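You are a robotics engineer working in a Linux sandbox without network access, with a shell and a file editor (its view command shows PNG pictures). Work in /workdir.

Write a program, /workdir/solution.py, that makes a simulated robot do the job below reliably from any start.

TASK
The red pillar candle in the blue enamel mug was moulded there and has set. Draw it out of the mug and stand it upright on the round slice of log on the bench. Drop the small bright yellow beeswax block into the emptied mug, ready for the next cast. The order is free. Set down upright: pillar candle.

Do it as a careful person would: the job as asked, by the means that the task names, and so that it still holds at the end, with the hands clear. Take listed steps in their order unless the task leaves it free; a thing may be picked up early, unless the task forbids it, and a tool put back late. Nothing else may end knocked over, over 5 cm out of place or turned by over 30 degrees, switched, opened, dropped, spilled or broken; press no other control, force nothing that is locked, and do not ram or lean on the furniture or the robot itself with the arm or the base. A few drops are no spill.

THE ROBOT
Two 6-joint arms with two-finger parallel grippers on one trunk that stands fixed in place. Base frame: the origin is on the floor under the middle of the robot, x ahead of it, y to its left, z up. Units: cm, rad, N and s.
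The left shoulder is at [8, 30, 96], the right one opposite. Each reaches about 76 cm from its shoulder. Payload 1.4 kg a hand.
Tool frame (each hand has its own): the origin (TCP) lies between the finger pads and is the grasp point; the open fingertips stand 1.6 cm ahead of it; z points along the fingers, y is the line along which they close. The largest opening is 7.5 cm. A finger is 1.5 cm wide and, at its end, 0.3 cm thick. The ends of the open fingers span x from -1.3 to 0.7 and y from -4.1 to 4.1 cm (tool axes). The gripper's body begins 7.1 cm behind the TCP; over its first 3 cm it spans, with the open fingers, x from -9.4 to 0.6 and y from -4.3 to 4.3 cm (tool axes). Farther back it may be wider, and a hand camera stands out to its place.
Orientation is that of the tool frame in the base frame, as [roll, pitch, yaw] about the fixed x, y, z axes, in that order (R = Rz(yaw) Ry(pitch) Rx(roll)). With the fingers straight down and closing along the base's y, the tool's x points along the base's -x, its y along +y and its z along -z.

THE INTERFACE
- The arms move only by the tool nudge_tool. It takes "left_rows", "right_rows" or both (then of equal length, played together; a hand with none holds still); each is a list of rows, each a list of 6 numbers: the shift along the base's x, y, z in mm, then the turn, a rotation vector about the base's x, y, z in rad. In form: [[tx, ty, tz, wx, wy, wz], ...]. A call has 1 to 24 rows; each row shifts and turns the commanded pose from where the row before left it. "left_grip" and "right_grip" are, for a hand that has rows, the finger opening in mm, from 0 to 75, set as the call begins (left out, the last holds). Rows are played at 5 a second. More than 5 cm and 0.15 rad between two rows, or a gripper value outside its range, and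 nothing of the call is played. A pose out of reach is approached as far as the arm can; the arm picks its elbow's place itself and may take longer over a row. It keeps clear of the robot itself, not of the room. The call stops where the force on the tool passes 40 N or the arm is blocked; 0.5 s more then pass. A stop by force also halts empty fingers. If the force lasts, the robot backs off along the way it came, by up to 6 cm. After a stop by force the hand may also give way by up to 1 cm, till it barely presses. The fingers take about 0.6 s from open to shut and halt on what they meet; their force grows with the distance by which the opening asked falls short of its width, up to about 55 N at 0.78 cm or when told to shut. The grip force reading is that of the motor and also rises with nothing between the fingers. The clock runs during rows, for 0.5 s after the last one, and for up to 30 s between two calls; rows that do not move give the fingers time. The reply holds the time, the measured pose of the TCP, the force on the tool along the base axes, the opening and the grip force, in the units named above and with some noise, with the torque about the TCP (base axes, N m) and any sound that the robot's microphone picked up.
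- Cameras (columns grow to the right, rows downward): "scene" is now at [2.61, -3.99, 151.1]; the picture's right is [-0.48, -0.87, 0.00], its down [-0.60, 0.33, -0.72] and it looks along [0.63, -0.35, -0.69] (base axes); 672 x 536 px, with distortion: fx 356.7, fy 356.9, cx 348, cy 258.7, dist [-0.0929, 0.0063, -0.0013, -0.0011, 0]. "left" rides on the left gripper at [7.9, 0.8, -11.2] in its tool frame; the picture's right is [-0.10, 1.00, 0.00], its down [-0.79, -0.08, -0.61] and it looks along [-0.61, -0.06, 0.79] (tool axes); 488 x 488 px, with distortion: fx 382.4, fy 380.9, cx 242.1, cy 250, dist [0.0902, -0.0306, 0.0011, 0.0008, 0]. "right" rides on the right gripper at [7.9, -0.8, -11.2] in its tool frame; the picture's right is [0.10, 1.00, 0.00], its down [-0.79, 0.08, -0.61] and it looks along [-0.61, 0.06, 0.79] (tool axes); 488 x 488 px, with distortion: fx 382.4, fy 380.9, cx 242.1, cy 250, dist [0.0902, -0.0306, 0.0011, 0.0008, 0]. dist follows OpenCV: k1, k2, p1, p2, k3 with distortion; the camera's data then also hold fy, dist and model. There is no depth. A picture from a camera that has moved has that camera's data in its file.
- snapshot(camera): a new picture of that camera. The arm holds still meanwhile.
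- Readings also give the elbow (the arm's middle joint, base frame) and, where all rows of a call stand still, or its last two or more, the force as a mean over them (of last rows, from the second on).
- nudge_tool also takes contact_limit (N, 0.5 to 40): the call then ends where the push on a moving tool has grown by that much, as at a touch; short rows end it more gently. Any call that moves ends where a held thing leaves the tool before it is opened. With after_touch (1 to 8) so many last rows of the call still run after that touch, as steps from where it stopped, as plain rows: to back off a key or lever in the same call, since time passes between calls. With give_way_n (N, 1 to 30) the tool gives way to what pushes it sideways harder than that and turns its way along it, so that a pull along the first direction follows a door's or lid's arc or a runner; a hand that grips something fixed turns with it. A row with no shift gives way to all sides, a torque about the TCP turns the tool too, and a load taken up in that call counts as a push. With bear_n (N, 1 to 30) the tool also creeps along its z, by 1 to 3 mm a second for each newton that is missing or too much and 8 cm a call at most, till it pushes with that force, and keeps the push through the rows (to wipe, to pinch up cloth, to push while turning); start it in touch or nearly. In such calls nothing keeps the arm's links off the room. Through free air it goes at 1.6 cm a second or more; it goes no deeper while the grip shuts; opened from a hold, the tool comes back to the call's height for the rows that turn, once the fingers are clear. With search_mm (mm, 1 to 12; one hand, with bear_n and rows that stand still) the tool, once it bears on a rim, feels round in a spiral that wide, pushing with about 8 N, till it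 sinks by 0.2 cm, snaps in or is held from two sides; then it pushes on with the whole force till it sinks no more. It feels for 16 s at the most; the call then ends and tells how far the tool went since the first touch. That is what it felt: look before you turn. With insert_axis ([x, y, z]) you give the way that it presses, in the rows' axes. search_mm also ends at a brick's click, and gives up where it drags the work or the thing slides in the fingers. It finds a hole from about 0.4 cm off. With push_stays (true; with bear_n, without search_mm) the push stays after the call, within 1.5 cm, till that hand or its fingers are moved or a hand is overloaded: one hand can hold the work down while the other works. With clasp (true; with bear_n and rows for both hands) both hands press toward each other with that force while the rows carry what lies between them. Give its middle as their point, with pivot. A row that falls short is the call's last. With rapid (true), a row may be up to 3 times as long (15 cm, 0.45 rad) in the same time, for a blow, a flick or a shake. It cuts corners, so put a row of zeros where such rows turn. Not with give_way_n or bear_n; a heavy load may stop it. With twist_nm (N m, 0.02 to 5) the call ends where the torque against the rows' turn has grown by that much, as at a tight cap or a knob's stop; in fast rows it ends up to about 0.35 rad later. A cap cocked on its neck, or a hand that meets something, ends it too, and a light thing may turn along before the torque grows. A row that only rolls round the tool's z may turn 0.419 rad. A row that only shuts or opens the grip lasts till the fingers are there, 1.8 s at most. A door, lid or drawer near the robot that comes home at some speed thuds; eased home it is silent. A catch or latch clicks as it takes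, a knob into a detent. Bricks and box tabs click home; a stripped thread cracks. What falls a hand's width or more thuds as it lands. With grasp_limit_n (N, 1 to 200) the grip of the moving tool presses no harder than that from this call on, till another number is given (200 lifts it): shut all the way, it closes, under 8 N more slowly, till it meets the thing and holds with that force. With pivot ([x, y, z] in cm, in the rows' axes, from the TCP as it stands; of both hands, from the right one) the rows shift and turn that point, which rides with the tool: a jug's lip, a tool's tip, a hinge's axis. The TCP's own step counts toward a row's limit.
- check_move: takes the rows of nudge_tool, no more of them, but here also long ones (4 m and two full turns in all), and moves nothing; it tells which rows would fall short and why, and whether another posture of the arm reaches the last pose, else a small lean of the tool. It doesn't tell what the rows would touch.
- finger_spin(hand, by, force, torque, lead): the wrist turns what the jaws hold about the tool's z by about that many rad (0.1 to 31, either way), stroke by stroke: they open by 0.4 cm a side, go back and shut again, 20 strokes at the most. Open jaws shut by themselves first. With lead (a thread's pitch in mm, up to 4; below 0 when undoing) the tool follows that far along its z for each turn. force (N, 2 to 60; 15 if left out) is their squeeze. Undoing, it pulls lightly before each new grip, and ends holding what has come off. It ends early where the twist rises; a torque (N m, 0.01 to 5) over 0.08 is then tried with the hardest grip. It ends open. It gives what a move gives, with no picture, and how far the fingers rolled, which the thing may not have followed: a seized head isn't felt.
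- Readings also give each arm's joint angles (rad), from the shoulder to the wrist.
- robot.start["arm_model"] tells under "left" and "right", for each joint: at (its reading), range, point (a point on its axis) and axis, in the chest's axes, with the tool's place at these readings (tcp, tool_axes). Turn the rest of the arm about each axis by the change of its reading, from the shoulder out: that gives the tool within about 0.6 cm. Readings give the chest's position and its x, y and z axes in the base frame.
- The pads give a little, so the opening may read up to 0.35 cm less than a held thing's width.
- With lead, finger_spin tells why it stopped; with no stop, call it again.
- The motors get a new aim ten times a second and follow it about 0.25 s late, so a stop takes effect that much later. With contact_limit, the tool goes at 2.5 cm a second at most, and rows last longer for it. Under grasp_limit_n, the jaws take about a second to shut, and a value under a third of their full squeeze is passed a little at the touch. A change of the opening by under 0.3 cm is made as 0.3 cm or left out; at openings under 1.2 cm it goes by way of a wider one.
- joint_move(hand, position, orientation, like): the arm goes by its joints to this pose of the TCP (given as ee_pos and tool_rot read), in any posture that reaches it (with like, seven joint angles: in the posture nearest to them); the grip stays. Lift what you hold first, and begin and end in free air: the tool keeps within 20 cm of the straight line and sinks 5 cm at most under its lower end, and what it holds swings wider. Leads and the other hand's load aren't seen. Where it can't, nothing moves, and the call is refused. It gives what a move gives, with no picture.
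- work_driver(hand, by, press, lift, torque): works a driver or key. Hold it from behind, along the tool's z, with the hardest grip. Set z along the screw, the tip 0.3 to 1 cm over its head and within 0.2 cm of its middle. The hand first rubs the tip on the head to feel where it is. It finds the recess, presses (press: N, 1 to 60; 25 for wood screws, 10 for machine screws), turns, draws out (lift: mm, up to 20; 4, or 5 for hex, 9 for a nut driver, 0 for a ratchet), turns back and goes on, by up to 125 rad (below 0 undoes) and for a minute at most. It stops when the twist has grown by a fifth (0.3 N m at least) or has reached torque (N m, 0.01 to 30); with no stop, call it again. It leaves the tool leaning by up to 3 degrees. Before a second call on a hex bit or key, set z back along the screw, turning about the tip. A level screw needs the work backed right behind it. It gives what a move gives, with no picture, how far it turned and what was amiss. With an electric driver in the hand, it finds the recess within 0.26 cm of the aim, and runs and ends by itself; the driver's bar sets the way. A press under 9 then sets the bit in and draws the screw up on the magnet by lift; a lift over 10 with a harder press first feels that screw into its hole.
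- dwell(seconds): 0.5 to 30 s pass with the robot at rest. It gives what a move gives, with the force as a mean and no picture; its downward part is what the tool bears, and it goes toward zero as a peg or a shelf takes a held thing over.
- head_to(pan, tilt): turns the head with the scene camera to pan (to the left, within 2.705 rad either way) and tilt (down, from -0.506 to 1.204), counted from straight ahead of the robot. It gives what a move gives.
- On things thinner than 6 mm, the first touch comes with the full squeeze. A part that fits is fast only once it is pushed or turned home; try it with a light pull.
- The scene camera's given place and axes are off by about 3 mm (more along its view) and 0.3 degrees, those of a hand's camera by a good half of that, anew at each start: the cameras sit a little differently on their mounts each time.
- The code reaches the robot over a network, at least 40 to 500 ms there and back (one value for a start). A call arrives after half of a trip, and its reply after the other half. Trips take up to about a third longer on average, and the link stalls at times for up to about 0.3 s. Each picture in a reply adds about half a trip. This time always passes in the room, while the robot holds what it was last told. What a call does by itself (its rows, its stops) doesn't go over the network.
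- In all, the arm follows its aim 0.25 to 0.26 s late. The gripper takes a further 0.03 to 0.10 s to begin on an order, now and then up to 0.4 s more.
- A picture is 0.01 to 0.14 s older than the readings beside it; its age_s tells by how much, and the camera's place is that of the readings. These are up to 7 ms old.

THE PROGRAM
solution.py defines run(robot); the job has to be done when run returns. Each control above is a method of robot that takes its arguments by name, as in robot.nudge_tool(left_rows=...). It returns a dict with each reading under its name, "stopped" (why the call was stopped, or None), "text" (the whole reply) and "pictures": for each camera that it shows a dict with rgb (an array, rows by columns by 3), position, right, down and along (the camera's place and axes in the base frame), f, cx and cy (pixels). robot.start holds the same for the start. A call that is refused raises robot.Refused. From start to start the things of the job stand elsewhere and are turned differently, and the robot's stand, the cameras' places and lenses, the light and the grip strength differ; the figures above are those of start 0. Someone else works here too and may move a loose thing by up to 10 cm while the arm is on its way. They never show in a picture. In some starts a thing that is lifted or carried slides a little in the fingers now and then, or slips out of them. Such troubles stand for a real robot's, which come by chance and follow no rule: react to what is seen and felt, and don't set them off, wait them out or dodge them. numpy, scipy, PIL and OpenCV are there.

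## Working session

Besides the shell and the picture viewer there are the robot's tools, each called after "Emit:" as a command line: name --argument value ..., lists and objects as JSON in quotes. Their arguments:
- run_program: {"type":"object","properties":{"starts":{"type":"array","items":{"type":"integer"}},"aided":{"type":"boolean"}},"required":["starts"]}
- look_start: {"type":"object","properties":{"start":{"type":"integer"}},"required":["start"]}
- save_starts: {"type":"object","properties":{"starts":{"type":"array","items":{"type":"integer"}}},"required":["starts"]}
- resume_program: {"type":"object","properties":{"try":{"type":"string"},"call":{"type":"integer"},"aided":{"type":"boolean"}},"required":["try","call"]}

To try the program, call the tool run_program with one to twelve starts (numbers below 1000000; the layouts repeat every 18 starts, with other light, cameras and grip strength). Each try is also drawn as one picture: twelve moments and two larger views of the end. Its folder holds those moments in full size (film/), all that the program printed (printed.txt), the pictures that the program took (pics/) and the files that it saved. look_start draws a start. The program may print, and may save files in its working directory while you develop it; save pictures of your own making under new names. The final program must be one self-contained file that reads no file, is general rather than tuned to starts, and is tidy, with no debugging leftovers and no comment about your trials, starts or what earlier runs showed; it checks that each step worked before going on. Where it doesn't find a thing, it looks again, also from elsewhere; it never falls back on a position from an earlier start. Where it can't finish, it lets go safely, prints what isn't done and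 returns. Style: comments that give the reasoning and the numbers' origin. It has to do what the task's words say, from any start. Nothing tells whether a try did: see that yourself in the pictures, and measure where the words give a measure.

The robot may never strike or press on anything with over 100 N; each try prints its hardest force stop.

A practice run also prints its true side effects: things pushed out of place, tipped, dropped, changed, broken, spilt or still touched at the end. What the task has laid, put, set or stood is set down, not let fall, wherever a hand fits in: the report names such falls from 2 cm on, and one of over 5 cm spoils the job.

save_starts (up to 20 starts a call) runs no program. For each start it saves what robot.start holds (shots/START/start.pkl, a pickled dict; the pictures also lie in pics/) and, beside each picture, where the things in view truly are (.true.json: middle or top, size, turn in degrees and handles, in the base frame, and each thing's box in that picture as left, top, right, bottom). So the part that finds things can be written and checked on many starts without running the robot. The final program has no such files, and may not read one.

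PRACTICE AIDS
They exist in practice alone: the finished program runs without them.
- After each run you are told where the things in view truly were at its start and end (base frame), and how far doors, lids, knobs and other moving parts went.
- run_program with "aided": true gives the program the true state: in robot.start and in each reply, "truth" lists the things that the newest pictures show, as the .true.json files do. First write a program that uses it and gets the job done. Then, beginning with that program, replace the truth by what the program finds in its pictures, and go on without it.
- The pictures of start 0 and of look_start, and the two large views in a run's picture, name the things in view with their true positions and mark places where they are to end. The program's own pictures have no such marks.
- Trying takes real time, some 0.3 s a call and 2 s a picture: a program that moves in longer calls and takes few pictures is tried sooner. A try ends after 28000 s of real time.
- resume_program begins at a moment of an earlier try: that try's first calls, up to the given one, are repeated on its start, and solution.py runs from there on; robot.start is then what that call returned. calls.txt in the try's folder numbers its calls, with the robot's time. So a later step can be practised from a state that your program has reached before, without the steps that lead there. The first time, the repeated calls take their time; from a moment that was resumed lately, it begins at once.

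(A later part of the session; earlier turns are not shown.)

```bash
cd /workdir && ls && cat mk.sh && wc -l src/* && cat src/a_head.py src/b_arm.py
```

```text
__pycache__
exp_lib.py
fake.py
kin.py
mk.sh
mont.py
pics
runs
sheet.py
shots
solution.py
src
src_old
start0
t1.py
t10.py
t11.py
t12.py
t13.py
t14.py
t15.py
t16.py
t17.py
t18.py
t2.py
t3.py
t4.py
t5.py
t6.py
t7.py
t8.py
t9.py
#!/bin/bash
cd /workdir; cat src/{a_head,b_arm,c_see,d_plan,e_job}.py > solution.py
[ "$1" = dev ] && cat src/z_dev.py >> solution.py
python -m py_compile solution.py && wc -l solution.py
   71 src/a_head.py
  216 src/b_arm.py
  352 src/c_see.py
   36 src/c_stub.py
  270 src/d_plan.py
  366 src/e_job.py
   43 src/z_aided.py
   68 src/z_dev.py
 1422 total
"""Draw the candle out of its mug, stand it on the log slice, drop the wax block into the mug.

The program works in rounds. Each round swings the arms out of the way, finds the things in
the head camera's picture and does the one step that their state calls for. So every step is
checked by the next round, and a thing that slipped or was moved is simply taken again.
Close to a thing the hand's own camera guides the fingers. Units: cm, rad, N, base frame.
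"""
import itertools
from dataclasses import dataclass, replace

import cv2
import numpy as np
from scipy import ndimage
from scipy.optimize import least_squares, lsq_linear
from scipy.spatial.transform import Rotation

# Measures of the room and the things.
BENCH = 92.0
CANDLE_RADIUS, CANDLE_HEIGHT = 3.2, 14.0
CANDLE_WEIGHT = 4.1                    # N: 450 cm3 of wax at 0.93 g/cm3
MUG_RADIUS, MUG_BORE, MUG_HEIGHT, MUG_FLOOR = 4.1, 3.7, 8.5, 0.6
LOG_RADIUS, LOG_FACE, LOG_HEIGHT = 5.0, 4.7, 1.4
BLOCK = np.array([6.0, 3.6, 3.0])
BLOCK_WEIGHT = 0.6                     # N: 65 cm3 of wax
RIM, LOG_TOP = BENCH + MUG_HEIGHT, BENCH + LOG_HEIGHT

UP = np.array([0.0, 0.0, 1.0])
OPEN = 7.5


class Setback(Exception):
    """A step did not go as meant; the next round looks afresh."""


def turn(vector):
    return Rotation.from_rotvec(vector).as_matrix()


def turn_between(first, second):
    """The rotation vector that takes one orientation into another."""
    return Rotation.from_matrix(second @ first.T).as_rotvec()


def level(heading):
    return np.array([np.cos(heading), np.sin(heading), 0.0])


def tool(heading, pitch):
    """Tool axes: fingers toward heading and pitch below level, jaws level, camera underneath."""
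    z = np.cos(pitch) * level(heading) - np.sin(pitch) * UP
    y = level(heading + np.pi / 2)
    return np.column_stack([np.cross(y, z), y, z])


def at_height(place, z):
    return np.array([place[0], place[1], z], float)


def apart(first, second):
    """Distance seen from above."""
    return float(np.hypot(first[0] - second[0], first[1] - second[1]))


def wrap(angle, period=2 * np.pi):
    return (angle + period / 2) % period - period / 2


def eased(count):
    """Fractions of a way for about so many rows, easing in and out so that nothing swings."""
    even = np.linspace(0, 1, int(count) + 3)[1:]
    return (even + (1 - np.cos(np.pi * even)) / 2) / 2


# ---------------------------------------------------------------------------- the arms

# N m per rad, from the sag under a known weight: the three wrist joints are the soft ones.
STIFFNESS = np.array([80.0, 80.0, 80.0, 10.0, 10.0, 10.0])
# rad by which friction makes each joint trail its command, from moves through free air.
FRICTION = np.array([0.003, 0.012, 0.009, 0.009, 0.002, 0.003])
WRIST = np.array([-4.4, 0.0, -19.0])   # in the tool frame


def hand_balls(width):
    """The hand as balls (x, y, z, radius) in the tool frame, with the jaws this far open."""
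    half = width / 2
    balls = [(9.2, 0, -12.1, 1.8), (6, 0, -12, 1.2), (3, 0, -12, 1.2),      # camera and stalk
             (-4.4, 0, -13, 3.2), (-4.4, 0, -18, 3.2), (-4.4, 0, -23, 3.5),   # wrist
             (-1, 0, -8.3, 1.6)]                                            # body's underside
    for side in (-1, 1):
        balls += [(0.2, side * (half + 0.2), 1.2, 0.5), (0, side * (half + 0.5), -1.5, 0.7),
                  (-0.6, side * (half + 1.4), -5.5, 1.3), (-8, side * (half + 1.4), -6.5, 1.5),
                  (-1, side * 3, -8.3, 1.6)]
    if width < 4:                       # only the block is held so narrowly
        balls.append((2.5, 0, -0.5, 3))
    return np.array(balls, float)


class Arm:
    """One arm, steered in joint space.

    The joints are springs: the candle's weight pulls the hand some 5 cm and 8 degrees below its
    command. So the command is the wanted posture, plus the sag under the load, plus the lag that
    friction causes, plus a trim learnt from the readings. The hand also truly lies off its
    readings; that bias is learnt from its camera, and all poses here include it.
    """

    def __init__(self, robot, side):
        self.robot, self.side = robot, side
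        model = robot.start["arm_model"][side]
        chest = np.array(robot.start["chest position"])
        self.used = [i for i, axis in enumerate(model["axis"]) if np.any(axis)]
        self.zero = np.array(model["at"])[self.used]
        self.points = np.array(model["point"])[self.used] + chest
        self.axes = np.array(model["axis"])[self.used]
        self.axes /= np.linalg.norm(self.axes, axis=1, keepdims=True)
        self.tcp = np.array(model["tcp"]) + chest
        self.frame = Rotation.from_matrix(np.array(model["tool_axes"]).T).as_matrix()
        self.base = self.points[0]

        # Stay 0.05 rad off the stops, and keep the elbow bent by 0.25 rad: that costs 0.4 cm of
        # reach and leaves room for the sag's correction.
        self.low, self.high = np.array(model["range"])[self.used].T + [[0.05], [-0.05]]
        upper, fore = np.diff(self.points[1:4], axis=0)
        bend = np.arccos(upper @ fore / np.linalg.norm(upper) / np.linalg.norm(fore))
        self.low[2] = self.zero[2] - bend + 0.25

        self.bias = np.zeros(3), np.eye(3)      # the true tool in the frame of the read one
        self.load = 0.0
        self.reading = robot.start
        self.restart()

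    # Kinematics

    def chain(self, posture):
        """The tool's place and axes as they would be read, and every joint's point and axis."""
        turns = turn(self.axes * (posture - self.zero)[:, None])
        frame, shift, points, axes = np.eye(3), np.zeros(3), [], []
        for point, axis, step in zip(self.points, self.axes, turns):
            points.append(frame @ point + shift)
            axes.append(frame @ axis)
            frame = frame @ step
            shift = points[-1] - frame @ point
        return frame @ self.tcp + shift, frame @ self.frame, np.array(points), np.array(axes)

    def biased(self, place, frame):
        return place + frame @ self.bias[0], frame @ self.bias[1]

    def forward(self, posture):
        return self.biased(*self.chain(posture)[:2])

    def heading_to(self, place):
        return float(np.arctan2(place[1] - self.base[1], place[0] - self.base[0]))

    def solve(self, place, frame, seed=None, lean=0.01):
        """The posture for a pose, or None if it is out of reach.

        Damped least squares in which the place comes first: at the limit of reach the tool's axes
        give way, by up to lean.
        """
        posture = np.clip(self.zero if seed is None else seed, self.low, self.high)
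        for weight in (20.0, 2.0):                  # how many cm a radian counts
            for _ in range(20):
                *read, points, axes = self.chain(posture)
                now, now_frame = self.biased(*read)
                shift, swing = place - now, turn_between(now_frame, frame)
                slope = np.vstack([np.cross(axes, now - points).T, weight * axes.T, 0.45 * np.eye(6)])
                step = lsq_linear(slope, np.r_[shift, weight * swing, np.zeros(6)],
                                  (self.low - posture, self.high - posture), method="bvls").x
                if np.abs(step).max() < 3e-4:
                    break
                posture = posture + step / max(1, 2 * np.abs(step).max())
            if np.linalg.norm(swing) > lean:
                return None
            if np.linalg.norm(shift) < 0.15:
                return posture
        return None

    def arc(self, start, end):
        """Postures along the joints' own way, at about 15 cm and 0.5 rad a second."""
        (first, first_frame), (last, last_frame) = self.forward(start), self.forward(end)
        count = max(np.linalg.norm(last - first) / 3, np.abs(end - start).max() / 0.12,
                    np.linalg.norm(turn_between(first_frame, last_frame)) / 0.1)
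        return [start + share * (end - start) for share in eased(count)]

    def follow(self, poses, seed, lean):
        """The postures for a row of poses, or None if one is out of reach."""
        path = [seed]
        for place, frame in poses:
            path.append(self.solve(place, frame, path[-1], lean))
            if path[-1] is None:
                return None
        return path[1:]

    # Readings

    def joints(self):
        return np.array(self.reading[self.side + "_joint angles"])[self.used]

    def pose(self):
        return self.forward(self.joints())

    def holds(self, size):
        """Whether the jaws are shut on a thing of this size; the pads give up to 0.35 cm."""
        return -0.8 < self.reading[self.side + "_width"] - size < 0.4

    def look(self):
        view = View(self.robot.snapshot(camera=self.side)["pictures"][self.side])
        read, read_frame = self.chain(self.joints())[:2]
        place, frame = self.biased(read, read_frame)
        swing = frame @ read_frame.T
        view.position, view.axes = place + swing @ (view.position - read), swing @ view.axes
        return view

    def correct(self, fit):
        """Learn the bias from a match: the thing seemed displaced because the hand is."""
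        read, read_frame = self.chain(self.joints())[:2]
        place, frame = self.biased(read, read_frame)
        self.bias = (fit.undo(place) - read) @ read_frame, read_frame.T @ fit.turn.T @ frame

    # Moving

    def restart(self):
        """Take the measured pose as the commanded one, as the robot does after a stop."""
        self.posture = self.joints()
        self.command = self.chain(self.posture)[:2]
        self.trim, self.push = np.zeros(6), np.zeros(6)

    def play(self, path, load=None, grip=None):
        """Run through postures, one a row, while the load changes evenly to a new value."""
        loads = np.linspace(self.load, self.load if load is None else load, len(path) + 1)[1:]
        rows = []
        for posture, weight in zip(path, loads):
            # Friction turns round as soon as a joint does; a trim holds only where it was learnt.
            moved = posture - self.posture
            self.push = np.clip(self.push + moved / 0.004, -1, 1)
            self.trim = self.trim * np.exp(-np.abs(moved) / 0.02)
            place, _, points, axes = self.chain(posture)
            sag = weight * np.cross(axes, place - points)[:, 2] / 100 / STIFFNESS
            place, frame = self.chain(posture + sag + FRICTION * self.push + self.trim)[:2]
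            row = np.r_[10 * (place - self.command[0]), turn_between(self.command[1], frame)]
            # A row may hold 5 cm and 0.15 rad.
            parts = int(max(np.linalg.norm(row[:3]) / 48, np.linalg.norm(row[3:]) / 0.145)) + 1
            rows += [(row / parts).tolist()] * parts
            self.posture, self.load, self.command = posture, weight, (place, frame)
        jaws = {} if grip is None else {self.side + "_grip": 10 * grip}
        for first in range(0, len(rows), 24):
            self.reading = self.robot.nudge_tool(**{self.side + "_rows": rows[first:first + 24]},
                                                 **jaws)
            if self.reading["stopped"]:
                self.restart()
                if not (self.holds(2 * CANDLE_RADIUS) and self.load):
                    self.load = 0.0
                raise Setback("the %s arm stopped: %s" % (self.side, self.reading["stopped"]))

    def glide(self, place, frame=None, step=1.5, lean=0.1, **changes):
        """Move the tool along a straight line, by about step a row."""
        first, first_frame = self.forward(self.posture)
        swing = np.zeros(3) if frame is None else turn_between(first_frame, frame)
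        count = max(np.linalg.norm(place - first) / step, np.linalg.norm(swing) / 0.07)
        path = self.follow([(first + share * (place - first), turn(share * swing) @ first_frame)
                            for share in eased(count)], self.posture, lean)
        if path is None:
            raise Setback("a pose is out of the %s arm's reach" % self.side)
        self.play(path, **changes)

    def settle(self, within=0.25, tries=4):
        """Trim the command until the readings show the wanted pose."""
        for _ in range(tries):
            (place, frame), (now, now_frame) = self.forward(self.posture), self.pose()
            if (np.linalg.norm(place - now) < within
                    and np.linalg.norm(turn_between(now_frame, frame)) < 0.08 * within):
                return
            error = self.posture - self.joints()
            back = (error * self.push <= 0) & (np.abs(error) > 0.002)
            self.push = np.where(back, np.sign(error), self.push)
            # The cap keeps a blocked hand from winding up to more than a few newtons.
            self.trim = np.clip(self.trim + np.where(back, 0.3, 0.85) * error, -0.07, 0.07)
            self.play([self.posture] * 2)

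    def relax(self):
        """Command the arm to where it is, so that it presses on nothing and won't spring."""
        self.posture, self.trim, self.push = self.joints(), np.zeros(6), np.zeros(6)
        self.play([self.posture] * 2, load=0.0)

    def grip(self, width):
        """Set the jaws and wait for them: up to 0.5 s till they begin and 0.6 s on the way."""
        self.play([self.posture] * 4, grip=width)
```

```bash
cd /workdir && cat src/c_see.py
```

```text
# ---------------------------------------------------------------------------- seeing

class View:
    """A picture freed of distortion, as layers that run from 0 to 1 on the things' colours.

    Logarithms cancel light and shade. In log r - 2 log g + log b all woods and greys lie close to
    the picture's median, red wax 1.6 above it and yellow wax 0.6 below. In log b - log r wood lies
    at -1, the mug's outside near 0.3 and its inside near 1.
    """

    def __init__(self, picture):
        self.position = np.array(picture["position"], float)
        self.axes = np.column_stack([picture["right"], picture["down"], picture["along"]])
        self.lens = np.array([[picture["f"], 0, picture["cx"]],
                              [0, picture.get("fy", picture["f"]), picture["cy"]], [0, 0, 1]])
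        rgb = cv2.GaussianBlur(np.asarray(picture["rgb"], np.float32), (0, 0), 0.7)
        maps = cv2.initUndistortRectifyMap(self.lens, np.array(picture.get("dist", np.zeros(5))),
                                           None, self.lens, rgb.shape[1::-1], cv2.CV_32FC1)
        rgb = cv2.remap(rgb, *maps, cv2.INTER_LINEAR, borderMode=cv2.BORDER_REPLICATE)
        r, g, b = np.log(rgb + 6).transpose(2, 0, 1)            # the 6 tames noise in the dark
        self.light, self.pale, self.warmth, self.tint = g, b, r - b, r - 2 * g + b
        self.tint -= np.median(self.tint)
        self.red = np.clip((self.tint - 0.3) / 1.3, 0, 1)
        self.yellow = np.clip((-self.tint - 0.05) / 0.6, 0, 1)
        self.blue = np.clip((0.8 - self.warmth) / 1.6, 0, 1)
        # In the hand's own shadow the candle is all but black.
        self.red_or_black = np.maximum(self.red, np.clip(3.7 - g, 0, 1))

    def pixels(self, points):
        seen = (points - self.position) @ self.axes @ self.lens.T
        return seen[..., :2] / np.maximum(seen[..., 2:], 1.0)

    @staticmethod
    def read(layer, pixels):
        """A layer's values at these pixels, NaN outside the picture."""
        return ndimage.map_coordinates(layer, [pixels[..., 1], pixels[..., 0]], order=1, cval=np.nan)

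    def level_of(self, layer, points):
        """A layer's usual value where these points appear."""
        return np.median(np.nan_to_num(self.read(layer, self.pixels(points))))

    def outline(self, cloud):
        """Points along the silhouette of a convex cloud, and its outward normals in the picture."""
        flat = self.pixels(cloud)
        ring = cv2.convexHull(flat.astype(np.float32), returnPoints=False).ravel()
        ring = np.r_[ring, ring[0]]
        run = np.r_[0, np.cumsum(np.linalg.norm(np.diff(flat[ring], axis=0), axis=1))]
        marks = np.linspace(0, run[-1], int(np.clip(run[-1] / 6, 80, 240)), endpoint=False)
        points = np.column_stack([np.interp(marks, run, cloud[ring, i]) for i in range(3)])
        along = self.pixels(np.roll(points, -1, axis=0)) - self.pixels(np.roll(points, 1, axis=0))
        return points, along[:, ::-1] * [1, -1] / np.linalg.norm(along, axis=1, keepdims=True)

    def edges(self, layer, pixels, normals, reach):
        """How far along each normal the layer drops most, and by how much."""
        offsets = np.arange(-reach - 1.5, reach + 1.6, 0.5)
        profile = self.read(layer, pixels[:, None] + offsets[:, None] * normals[:, None])
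        drop, offsets = np.nan_to_num(profile[:, :-6] - profile[:, 6:]), offsets[3:-3]
        best = np.argmax(drop * (1 - 0.3 * (offsets / reach) ** 2), axis=1)
        height = drop[np.arange(len(best)), best]
        peak = np.maximum(drop - 0.6 * height[:, None], 0) * (np.abs(offsets - offsets[best, None]) < 3)
        return peak @ offsets / (peak.sum(axis=1) + 1e-9), height


def hoop(centre, radius):
    return centre + radius * np.array([level(angle) for angle in np.arange(36) * np.pi / 18])


def candle_cloud(foot, low=0.0, taper=0.0):
    """The candle from low upward; its top edge is rounded by 0.25 cm."""
    return np.vstack([hoop(foot + low * UP, CANDLE_RADIUS - taper),
                      hoop(foot + (CANDLE_HEIGHT - 0.25) * UP, CANDLE_RADIUS),
                      hoop(foot + CANDLE_HEIGHT * UP, CANDLE_RADIUS - 0.25)])


def mug_clouds(foot):
    """The mug's body as it shows from above, and its mouth, a deeper blue than the steel rim."""
    rim = foot + MUG_HEIGHT * UP
    return [np.vstack([hoop(foot, MUG_RADIUS - 0.8), hoop(rim, MUG_RADIUS)]), hoop(rim, MUG_BORE)]


@dataclass
class Block:
    centre: np.ndarray
    frame: np.ndarray

    @property
    def height(self):
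        return np.abs(self.frame[2]) @ BLOCK

    def corners(self, rounding=0.0):
        signs = np.array(list(itertools.product((-0.5, 0.5), repeat=3)))
        sizes = BLOCK - 2 * rounding * (1 - np.eye(3)) if rounding else [BLOCK]
        return np.vstack([signs * size for size in sizes]) @ self.frame.T + self.centre


@dataclass
class Match:
    """How a shape had to be moved, a turn about pivot and a shift, to lie on its picture."""
    pivot: np.ndarray
    ways: np.ndarray              # motions (shift, turn) that may explain it, each of its usual size
    amounts: np.ndarray           # how much of each it took
    support: float = 0.0          # the share of the shape's outline that lies on an edge

    def __post_init__(self):
        self.shift, swing = np.split(self.amounts @ self.ways, 2)
        self.turn = turn(swing)

    def move(self, points):
        return (points - self.pivot) @ self.turn.T + self.pivot + self.shift

    def undo(self, points):
        return (points - self.pivot - self.shift) @ self.turn + self.pivot


def doubt(*sizes):
    """Shifts along and turns about x, y and z of these sizes, as the ways of a match."""
    return np.diag(sizes)[np.nonzero(sizes)]


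def match(view, layer, clouds, pivot, ways, search, above=-np.inf, fringe=0.0):
    """Lay the outlines of convex clouds onto the edges where a layer drops.

    search is the first doubt in pixels, fringe how far blur draws the edge inward. Outline below
    the height above, or where the layer is NaN, is hidden and left out.
    """
    def contour(state):
        points, normals = map(np.vstack, zip(*(view.outline(state.move(cloud)) for cloud in clouds)))
        pixels = view.pixels(points) - fringe * normals
        points = state.undo(points)
        used = (points[:, 2] > above) & np.isfinite(view.read(layer, pixels))
        return points[used], pixels[used], normals[used]

    state = Match(pivot, ways, np.zeros(len(ways)))
    for reach in (None, 2 + search / 8, 2 + search / 16, 3, 2):
        points, pixels, normals = contour(state)
        if len(points) < 12:
            return state
        if reach is None:             # first slide the whole outline over the picture
            steps = np.linspace(-search, search, 31)
            slides = np.array(list(itertools.product(steps, steps)))[:, None]
            soft = cv2.GaussianBlur(np.nan_to_num(layer), (0, 0), 0.5 + search / 30)
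            band = (1 + search / 12) * normals
            drop = view.read(soft, pixels + slides - band) - view.read(soft, pixels + slides + band)
            slide = slides[np.argmax(np.nan_to_num(np.minimum(drop, 0.5)).sum(axis=1)), 0]
            offsets, weights = normals @ slide, np.ones(len(points))
        else:
            offsets, drop = view.edges(layer, pixels, normals, reach)
            weights = np.clip(drop / 0.1 - 0.5, 0, 1)

        def misfit(amounts):
            gone = view.pixels(Match(pivot, ways, amounts).move(points)) - pixels
            gap = np.sum(gone * normals, axis=1) - fringe - offsets
            # Neighbouring points err alike, so each counts as if it were 2 pixels in doubt.
            return np.r_[weights * (np.arcsinh(gap) if reach else gap) / 2, amounts]

        state = Match(pivot, ways, least_squares(misfit, state.amounts, method="lm", xtol=1e-3,
                                                 ftol=1e-3).x)
    points, pixels, normals = contour(state)
    offsets, drop = view.edges(layer, pixels, normals, 4)
    agree = (np.abs(offsets) < 1.2 + search / 40) & (drop > 0.1)
    return replace(state, support=agree.sum() / max(len(agree), 35))


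# The part of the bench that the arms can serve.
CELL = 0.5
AREA_X, AREA_Y = np.arange(36, 86, CELL), np.arange(-62, 56, CELL)


def from_above(view, layer, z):
    """A layer as a map of that area, true for what lies at height z."""
    cells = np.stack(np.meshgrid(AREA_X, AREA_Y, z, indexing="ij"), axis=-1)[:, :, 0]
    return view.read(layer, view.pixels(cells))


def on_bench(view, layer):
    """A layer's usual value on the bench top, which fills most of the area's far part."""
    return np.nanmedian(from_above(view, layer, BENCH)[AREA_X > 56])


def peaks(chart, z, least, count):
    """The places of the highest local peaks of such a map."""
    chart = np.nan_to_num(chart)
    cells = np.argwhere((chart == ndimage.maximum_filter(chart, 13)) & (chart > least))
    cells = sorted(cells, key=lambda cell: -chart[tuple(cell)])[:count]
    return [np.array([AREA_X[i], AREA_Y[j], z]) for i, j in cells]


def blobs(view, layer, z, size, least, count=4):
    """Places on the bench over which a layer is high, at height z and over this size."""
    chart = np.nan_to_num(from_above(view, layer, z))
    return peaks(ndimage.gaussian_filter(chart, size), BENCH, least, count)


ON_BENCH = doubt(5, 5, 0, 0, 0, 0)    # the doubt about a round thing that stands at a known height


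def best_of(found, least):
    """From pairs of support and thing, the thing with the best support if that is enough."""
    support, thing = max(found, key=lambda pair: pair[0], default=(0, None))
    return thing if support > least else None


def find_empty_mug(view):
    """The foot of the mug, if no candle stands in it."""
    found = []
    for seed in blobs(view, view.blue, BENCH + 5, 4, 0.45):
        fit = match(view, view.blue, mug_clouds(seed), seed, ON_BENCH, 12)
        mouth = hoop(fit.move(seed) + MUG_HEIGHT * UP, 2.5)
        if view.level_of(np.maximum(view.blue, view.yellow), mouth) > 0.7:
            found.append((fit.support, fit.move(seed)))
    return best_of(found, 0.5)


def find_candle(view, height, in_mug=False):
    """The foot of the candle, if it stands upright at this height."""
    low = RIM - height if in_mug else 0.0
    found = []
    for seed in blobs(view, view.red, BENCH + 10, 3, 0.5):
        seed = at_height(seed, height)
        # Against the pale wood, blur eats 0.45 cm off the dark foot.
        fit = match(view, view.red, [candle_cloud(seed, low, 0 if in_mug else 0.45)], seed, ON_BENCH,
                    15, above=RIM + 0.3 if in_mug else -np.inf)
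        foot = fit.move(seed)
        below = view.level_of(view.blue, hoop(at_height(foot, BENCH + 1.5), 2))
        if view.level_of(view.red, hoop(foot + 11 * UP, 2)) > 0.6 and (below > 0.35) == in_mug:
            found.append((fit.support, foot))
    return best_of(found, 0.6)


def find_log(view, last=None):
    """The middle of the log's top: a wooden disc that is paler than its bark and the bench.

    If it has been seen before, it can't have been moved much over 10 cm from that last place.
    """
    wooden = (np.abs(view.tint) < 0.35) & (view.warmth > on_bench(view, view.warmth) - 0.7)
    paleness = np.clip(view.pale - on_bench(view, view.pale), -0.6, 1)
    chart, wood = (np.nan_to_num(from_above(view, layer, LOG_TOP)) for layer in (paleness, 1.0 * wooden))
    disc = np.zeros_like(chart)
    for way in hoop(np.zeros(3), 1 / CELL):
        def at(radius, source=chart):
            return ndimage.shift(source, -radius * way[:2], order=1, mode="nearest")
        face = at(LOG_FACE - 0.7)
        paler = np.minimum(face - at(LOG_RADIUS + 0.3), face - at(LOG_RADIUS + 2))
        disc += np.clip(np.minimum(paler, face + 0.3), -0.05, 0.25) * at(LOG_FACE - 0.7, wood) / 36
    found = []
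    for seed in peaks(disc, LOG_TOP, 0.06, 6):
        if last is None or apart(seed, last) < 13:
            fit = match(view, np.where(wooden, paleness, np.nan), [hoop(seed, LOG_FACE)], seed,
                        ON_BENCH, 2)
            found.append((fit.support, fit.move(seed)))
    return best_of(found, 0.6)


def find_block(view):
    """The block where it lies on the bench, on any of its faces."""
    bench_light = on_bench(view, view.light)
    found = []
    for seed in blobs(view, view.yellow, BENCH + 1.5, 2.5, 0.35, count=10):
        # Brass and the cupboard's varnish have the same hue, but are darker than the bench.
        if view.level_of(view.light, hoop(seed + 2.5 * UP, 0.8)) < bench_light - 0.15:
            continue
        for tip, rarity in (([0, 0, 0], 0), ([np.pi / 2, 0, 0], 0.03), ([0, np.pi / 2, 0], 0.05)):
            for yaw in np.arange(4) * np.pi / 4:
                block = Block(seed, turn(yaw * UP) @ turn(tip))
                block.centre = seed + block.height / 2 * UP
                fit = match(view, view.yellow, [block.corners(0.25)], block.centre,
                            doubt(5, 5, 0, 0, 0, 1), 6)
                found.append((fit.support - rarity,
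                              Block(fit.move(block.centre), fit.turn @ block.frame)))
    return best_of(found, 0.6)


def wax_in_mug(view, mug):
    """Whether yellow shows in the mug's mouth; of a standing block that is only a corner."""
    mouth = np.vstack([hoop(at_height(mug, RIM), radius) for radius in (1, 2, 2.6, 3.2)])
    return bool(np.sum(view.read(view.yellow, view.pixels(mouth)) > 0.6) > 1)


class Scene:
    """Where the things are; each is None if the picture doesn't show it."""

    def __init__(self, view, last_log=None):
        self.view = view
        self.log, self.mug = find_log(view, last_log), find_empty_mug(view)
        if self.log is None and last_log is not None:
            if view.level_of(view.red, hoop(last_log, 2)) > 0.5:        # the candle hides it
                self.log = last_log
        self.emptied = self.mug is not None
        self.filled = self.emptied and wax_in_mug(view, self.mug)
        self.block = None if self.filled else find_block(view)

        self.candle = None if self.emptied else find_candle(view, BENCH + MUG_FLOOR, in_mug=True)
        if self.candle is not None:
            self.mug = at_height(self.candle, BENCH)
        else:
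            self.candle = find_candle(view, LOG_TOP)
            if self.off_centre() > LOG_RADIUS:
                self.candle = find_candle(view, BENCH)
        self.edge, self.room = self.map_bench()

    def off_centre(self):
        """How far the candle stands from the middle of the log."""
        return np.inf if self.candle is None or self.log is None else apart(self.candle, self.log)

    def missing(self):
        things = {"candle": self.candle, "mug": self.mug, "log slice": self.log,
                  "wax block": self.filled or self.block}
        return [name for name, thing in things.items() if thing is None]

    def posts(self, skip=()):
        """The things as upright cylinders (x, y, radius, top)."""
        posts = []
        if self.log is not None:
            posts.append(("log", self.log, LOG_RADIUS, LOG_TOP))
        if self.mug is not None:
            posts += [("mug", self.mug, MUG_RADIUS, RIM - 2.5), ("rim", self.mug, MUG_RADIUS, RIM)]
        if self.candle is not None:             # with 1 cm of wick
            posts.append(("candle", self.candle, CANDLE_RADIUS, self.candle[2] + CANDLE_HEIGHT + 1))
        if self.block is not None:
            posts += [("block", self.block.centre + end * self.block.frame[:, 0], 2.3,
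                       BENCH + self.block.height) for end in (-1.5, 1.5)]
        return [(*place[:2], radius, top) for name, place, radius, top in posts if name not in skip]

    def map_bench(self):
        """The bench's front edge, and a map of the distance to anything but wood and the things."""
        view = self.view
        odd = np.zeros(view.light.shape, np.float32)
        for layer, tolerance in ((view.tint, 0.2), (view.warmth, 0.3), (view.light, 0.6)):
            odd[np.abs(layer - on_bench(view, layer)) > tolerance] = 1
        for x, y, radius, top in self.posts():
            cloud = np.vstack([hoop(np.array([x, y, z]), radius + 0.8) for z in (BENCH, top)])
            cv2.fillConvexPoly(odd, cv2.convexHull(view.pixels(cloud).astype(np.int32)), 0)
        chart = np.nan_to_num(from_above(view, odd, BENCH), nan=1) > 0.5
        # The cupboard fills the map's near rows; the 3 cm after them are the top's own front face.
        edge = np.max(AREA_X[(chart.mean(axis=1) > 0.6) & (AREA_X < 62)], initial=AREA_X[0]) + 3
        chart[AREA_X < edge] = False
        chart = ndimage.binary_opening(chart, iterations=2)     # seams and small knots don't count
        return edge, CELL * ndimage.distance_transform_edt(~chart)

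    def room_at(self, points):
        cells = (points[:, :2] - [AREA_X[0], AREA_Y[0]]) / CELL
        return ndimage.map_coordinates(self.room, cells.T, order=1, mode="nearest")

    def free_spots(self, radius, skip=()):
        """Places with bare bench for this radius round them."""
        xs, ys = np.arange(self.edge + radius, 76, 1.5), AREA_Y[::3]
        spots = np.array(list(itertools.product(xs, ys, [BENCH])))
        posts = self.posts(skip)
        return [spot for spot in spots[self.room_at(spots) > radius]
                if all(apart(spot, post) > post[2] + radius for post in posts)]
```

```bash
cd /workdir && cat src/d_plan.py
```

```text
# ---------------------------------------------------------------------------- planning

GRIP_DEPTH = 0.8      # the candle's axis lies this far behind the TCP, well onto the pads
CARRY_LOW = 97.0      # the carried candle's foot: 2 cm over the block, 3.6 cm over the log
CARRY_HIGH = RIM + 3.5
TRAVEL_FLOOR = 101.0  # a travelling hand stays above the mug, the jar and the tools on the bench
DETOUR = 14.0         # the cost of setting a thing down on the way, beside the costs of tight grips


def placed_balls(place, frame, width):
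    balls = hand_balls(width)
    return balls[:, :3] @ frame.T + place, balls[:, 3]


def clearance(place, frame, width, posts):
    """Least gap from the hand to upright cylinders (x, y, radius, top)."""
    centres, radii = placed_balls(place, frame, width)
    gap = np.inf
    for x, y, radius, top in posts:
        beside = np.maximum(np.hypot(centres[:, 0] - x, centres[:, 1] - y) - radius, 0)
        gap = min(gap, np.min(np.hypot(beside, np.maximum(centres[:, 2] - top, 0)) - radii))
    return gap


def headroom(place, frame, width=OPEN, tips=True):
    """Height of the hand's lowest point, with or without the fingers' front halves."""
    balls = hand_balls(width)
    balls = balls if tips else balls[balls[:, 2] < -3]
    return np.min(balls[:, :3] @ frame[2] + place[2] - balls[:, 3])


def crowding(poses, scene, skip, width=OPEN):
    """A cost for hand poses close to the bench or to things; infinite where they would touch."""
    cost = 0.0
    for place, frame in poses:
        gap = min(clearance(place, frame, width, scene.posts(skip)),
                  headroom(place, frame, width, tips=False) - BENCH - 0.5)
        if gap < 0.4:
            return np.inf
        # Unknown things lie flat here, so they matter only to parts that are near the bench.
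        centres, radii = placed_balls(place, frame, width)
        risky = (centres[:, 2] - radii < BENCH + 2) & (scene.room_at(centres) < radii + 0.3)
        cost = max(cost, 2 * max(0, 2.5 - gap) ** 2 + 6 * risky.any())
    return cost


def backed_off(pose, distance):
    """A candle grip drawn back and a little up, which keeps the camera off the bench."""
    place, frame = pose
    back = -at_height(frame[:, 2], 0) / np.hypot(*frame[:2, 2])
    return place + distance * (back + 0.25 * UP), frame


def carry_height(spot, mug):
    """Where the candle's foot passes over a spot: high only where it has to clear the mug."""
    beyond = apart(spot, mug) - (MUG_RADIUS + CANDLE_RADIUS + 1.5)
    return at_height(spot, np.clip(CARRY_HIGH - 2 * beyond, CARRY_LOW, CARRY_HIGH))


@dataclass
class Carry:
    """One arm's way with the candle."""
    arm: Arm
    pitch: float
    below: float          # how far under its top the candle is held
    tilt: float           # how far it leans toward the robot when high, which gains reach
    spot: np.ndarray      # where it stands, or would be stood if it were set down now
    target: np.ndarray
    swerves: tuple = (0.0, 0.0)       # the hand's heading, from the arm's line, at both ends
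    cost: float = 0.0

    @property
    def hand(self):
        """The TCP from the candle's foot, x along the hand's heading and z along the candle."""
        return np.array([GRIP_DEPTH, 0, CANDLE_HEIGHT - self.below])

    def grip(self, foot, share=0.0):
        """The hand's pose on the candle, at this share of the way."""
        heading = self.arm.heading_to(foot) + np.interp(share, (0, 1), self.swerves)
        tilt = np.interp(foot[2], (LOG_TOP + 1.2, CARRY_HIGH), (0, self.tilt))
        candle = turn(heading * UP) @ turn([0, -tilt, 0])
        return foot + candle @ self.hand, candle @ tool(0, self.pitch)

    def held(self, points):
        """Where points of the held candle are now."""
        place, frame = self.arm.pose()
        return place + (points - self.hand) @ tool(0, self.pitch) @ frame.T

    def path(self, scene, lean=0.01):
        """Postures from over the spot to over the target; None if reach or room is lacking."""
        way = self.target - self.spot
        poses = [self.grip(carry_height(self.spot + share * way, scene.mug), share)
                 for share in np.r_[0, eased(np.linalg.norm(way) / 1.1)]]
        if min(clearance(*pose, OPEN, scene.posts(("candle",))) for pose in poses) < 1:
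            return None
        return self.arm.follow(poses, None, lean)


def plan_carry(arms, scene, start, target):
    """The best way for one arm to take the candle from start to target, or None.

    The candle stands upright at both ends, so one pitch has to serve. A flat hand reaches farthest,
    but its camera hangs just over the bench; 20 degrees is comfortable, 6 the least that clears.
    """
    best = None
    for arm, pitch, below, tilt in itertools.product(arms, (20, 16, 12, 9, 6), (3.6, 2.6),
                                                     (0, 0.1, 0.2)):
        plan = Carry(arm, np.radians(pitch), below, tilt, start, target,
                     cost=(20 - pitch) ** 2 / 25 + 2 * (3.6 - below) + 60 * tilt ** 2)
        swerves = []
        for foot in (start, target):
            # The extra 0.8 cm is room for the hand camera's corrections.
            far = foot + 0.8 * level(arm.heading_to(foot))
            heights = np.linspace(carry_height(foot, scene.mug)[2], foot[2], 4)
            options = [(np.inf, 0.0)]
            for swerve in (0, 0.2, -0.2, 0.4, -0.4):
                trial, cost = replace(plan, swerves=(swerve, swerve)), 12 * swerve ** 2
                if plan.cost + cost >= (best.cost if best else np.inf) or cost >= min(options)[0]:
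                    break
                if not arm.follow([trial.grip(at_height(far, z)) for z in heights], None, 0.01):
                    break
                way_in = [backed_off(trial.grip(foot), distance) for distance in (0, 4, 8)]
                options.append((cost + crowding(way_in, scene, ("candle", "rim")), swerve))
            plan.cost += min(options)[0]
            swerves.append(min(options)[1])
        plan.swerves = tuple(swerves)
        if plan.cost < (best.cost if best else np.inf) and plan.path(scene):
            best = plan
    return best


def candle_spots(scene):
    return scene.free_spots(CANDLE_RADIUS + 2.5, skip=("candle",))


def plan_candle(arms, scene):
    """Straight onto the log if one arm does that with ease, else by way of a free spot.

    The mug and the log can each lie at the limit of a different arm. Then one arm stands the
    candle on the bench between the shoulders, and the other takes it on in the next round.
    """
    best = plan_carry(arms, scene, scene.candle, scene.log)
    if best and best.cost < DETOUR:
        return best
    spots = [spot for spot in candle_spots(scene) if apart(spot, scene.candle) > 5]
    spots.sort(key=lambda spot: max(apart(spot, arm.base) for arm in arms))
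    for spot in spots[:12:3]:
        first = plan_carry(arms, scene, scene.candle, spot)
        second = first and plan_carry(arms, scene, spot, scene.log)
        if second and (best is None or first.cost + second.cost + DETOUR < best.cost):
            best = replace(first, cost=first.cost + second.cost + DETOUR)
    return best


@dataclass
class Pick:
    cost: float
    arm: Arm
    size: float           # the block's size between the jaws
    opening: float
    place: np.ndarray
    frame: np.ndarray
    drop_pitch: float = 0.0
    lay: tuple = None     # the hand's pose that lays the block down anew, if it has to be turned


def block_grip(block, frame, opening, along):
    """Where the TCP goes on the block: along is 1 toward its far end, -1 toward its near end."""
    ahead = level(np.arctan2(-frame[0, 1], frame[1, 1]))
    length = np.abs(ahead @ block.frame) @ BLOCK
    place = block.centre + along * max(0, length / 2 - 1.8) * ahead + (block.height / 2 - 1.2) * UP
    return place + max(0, BENCH + 0.55 - headroom(place, frame, opening)) * UP


def block_picks(arms, scene, block, along):
    """All the grips that reach the block."""
    for arm, axis, sign in itertools.product(arms, range(3), (1, -1)):
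        across = sign * block.frame[:, axis]
        heading = np.arctan2(-across[0], across[1])
        aside = wrap(heading - arm.heading_to(block.centre))
        if abs(across[2]) > 0.5 or abs(aside) > 1.65 or apart(block.centre, arm.base) > 70:
            continue
        # Leaning the jaws by 11 degrees gains 4 cm of reach across the arm's line, or 1 cm of room
        # beside the mug; a smaller opening gains room too.
        for lean, pitch in itertools.product((0, 0.2, -0.2), np.radians(range(38, 80, 4))):
            frame = turn(lean * level(heading)) @ tool(heading, pitch)
            options = []
            for spare, extra in ((2.6, 0.0), (1.6, 2.0)):
                opening = min(OPEN, BLOCK[axis] + spare)
                place = block_grip(block, frame, opening, along)
                way_in = [(place - d * frame[:, 2], frame) for d in (0, 3, 7)]
                cost = (crowding(way_in, scene, ("block",), opening) + extra + 25 * abs(lean)
                        + abs(aside) + 2 * (along < 0))
                options.append(Pick(cost, arm, BLOCK[axis], opening, place, frame))
            pick = min(options, key=lambda option: option.cost)
            if pick.cost < np.inf and arm.solve(
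                    pick.place + 0.5 * level(arm.heading_to(pick.place)), frame) is not None:
                yield pick


def offer(corners, frame):
    """Where the TCP goes to let the block go, from the middle of the mug's mouth.

    corners are the held block's, in the tool frame. The hand goes as low as leaves the part that is
    inside no longer than 4.6 cm, of the 6.4 cm that the bore offers a thing of this width, with the
    fingers 0.7 cm over the rim and the camera 1.2 cm over the bench. That part is centred.
    """
    corners = corners @ frame.T
    shares = np.linspace(0, 1, 21)[:, None]
    points = np.vstack([a + shares * (b - a) for a, b in itertools.combinations(corners, 2)])
    heading = np.arctan2(frame[1, 2], frame[0, 2])
    ways = np.array([level(heading), level(heading + np.pi / 2)])
    lowest = max(1.8, 1.2 - MUG_HEIGHT - headroom(np.zeros(3), frame))
    for height in lowest + np.arange(0, 4, 0.2):
        inside = points[points[:, 2] < max(0.3 - height, points[:, 2].min() + 2)] @ ways.T
        if np.ptp(inside[:, 0]) < 4.6 or height > -points[:, 2].min() - 1.7:
            break
    return height * UP - (inside.max(axis=0) + inside.min(axis=0)) / 2 @ ways


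def plan_drop(arms, scene, block):
    """The grip that brings the block most nearly end first over the mug, or None.

    Lying flat, the block's diagonal is 7.0 cm and the mug's bore about 7.4 cm, so it could jam.
    Taken steeply by its far end and offered with a flat hand, it hangs below the fingers at the
    difference of the two pitches.
    """
    options = []
    for pick, pitch in itertools.product(block_picks(arms, scene, block, along=1), (1, 5, 9, 13, 18)):
        frame = tool(pick.arm.heading_to(scene.mug), np.radians(pitch))
        slope = np.degrees(np.arcsin(min(1, abs(frame[2] @ pick.frame.T @ block.frame[:, 0]))))
        if slope > 36:
            cost = pick.cost + max(0, 65 - slope) ** 2 / 50 + max(0, 13 - pitch) ** 2 / 30
            options.append(replace(pick, cost=cost, drop_pitch=np.radians(pitch)))
    for pick in sorted(options, key=lambda option: option.cost):
        heading = pick.arm.heading_to(scene.mug)
        frame = tool(heading, pick.drop_pitch)
        place = at_height(scene.mug, RIM) + offer((block.corners() - pick.place) @ pick.frame, frame)
        if (clearance(place, frame, pick.opening, scene.posts(("block", "rim", "mug"))) > 0.5
                and pick.arm.solve(at_height(place, RIM + 6) + 0.5 * level(heading), frame) is not None):
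            return pick
    return None


def plan_block(arms, scene):
    """Straight into the mug if the block lies well, else first turned or drawn nearer."""
    block = scene.block
    best = plan_drop(arms, scene, block)
    if best and best.cost < DETOUR + 6:
        return best
    picks = [pick for along in (0, -1) for pick in block_picks(arms, scene, block, along)]
    picks = sorted(picks, key=lambda pick: pick.cost)[:20]
    spots = scene.free_spots(4.5, skip=("block",))
    spots = [spot for spot in spots if 3 < apart(spot, block.centre) < 14]
    spots.sort(key=lambda spot: min(apart(spot, arm.base) for arm in arms)
               + 0.3 * apart(spot, block.centre))
    for spot, angle in itertools.product([block.centre] + spots[:2], (0, 0.5, -0.5, 0.9, -0.9)):
        swing = turn(angle * UP)
        laid = Block(at_height(spot, block.centre[2]), swing @ block.frame)
        then = plan_drop(arms, scene, laid)
        for pick in picks if then else ():
            place, frame = laid.centre + swing @ (pick.place - block.centre), swing @ pick.frame
            cost = (then.cost + pick.cost + DETOUR
                    + crowding([(place, frame)], scene, ("block",), pick.opening))
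            if (cost < (best.cost if best else np.inf)
                    and pick.arm.solve(place + 1.5 * UP, frame) is not None):
                best = replace(pick, cost=cost, lay=(place, frame))
    return best
```

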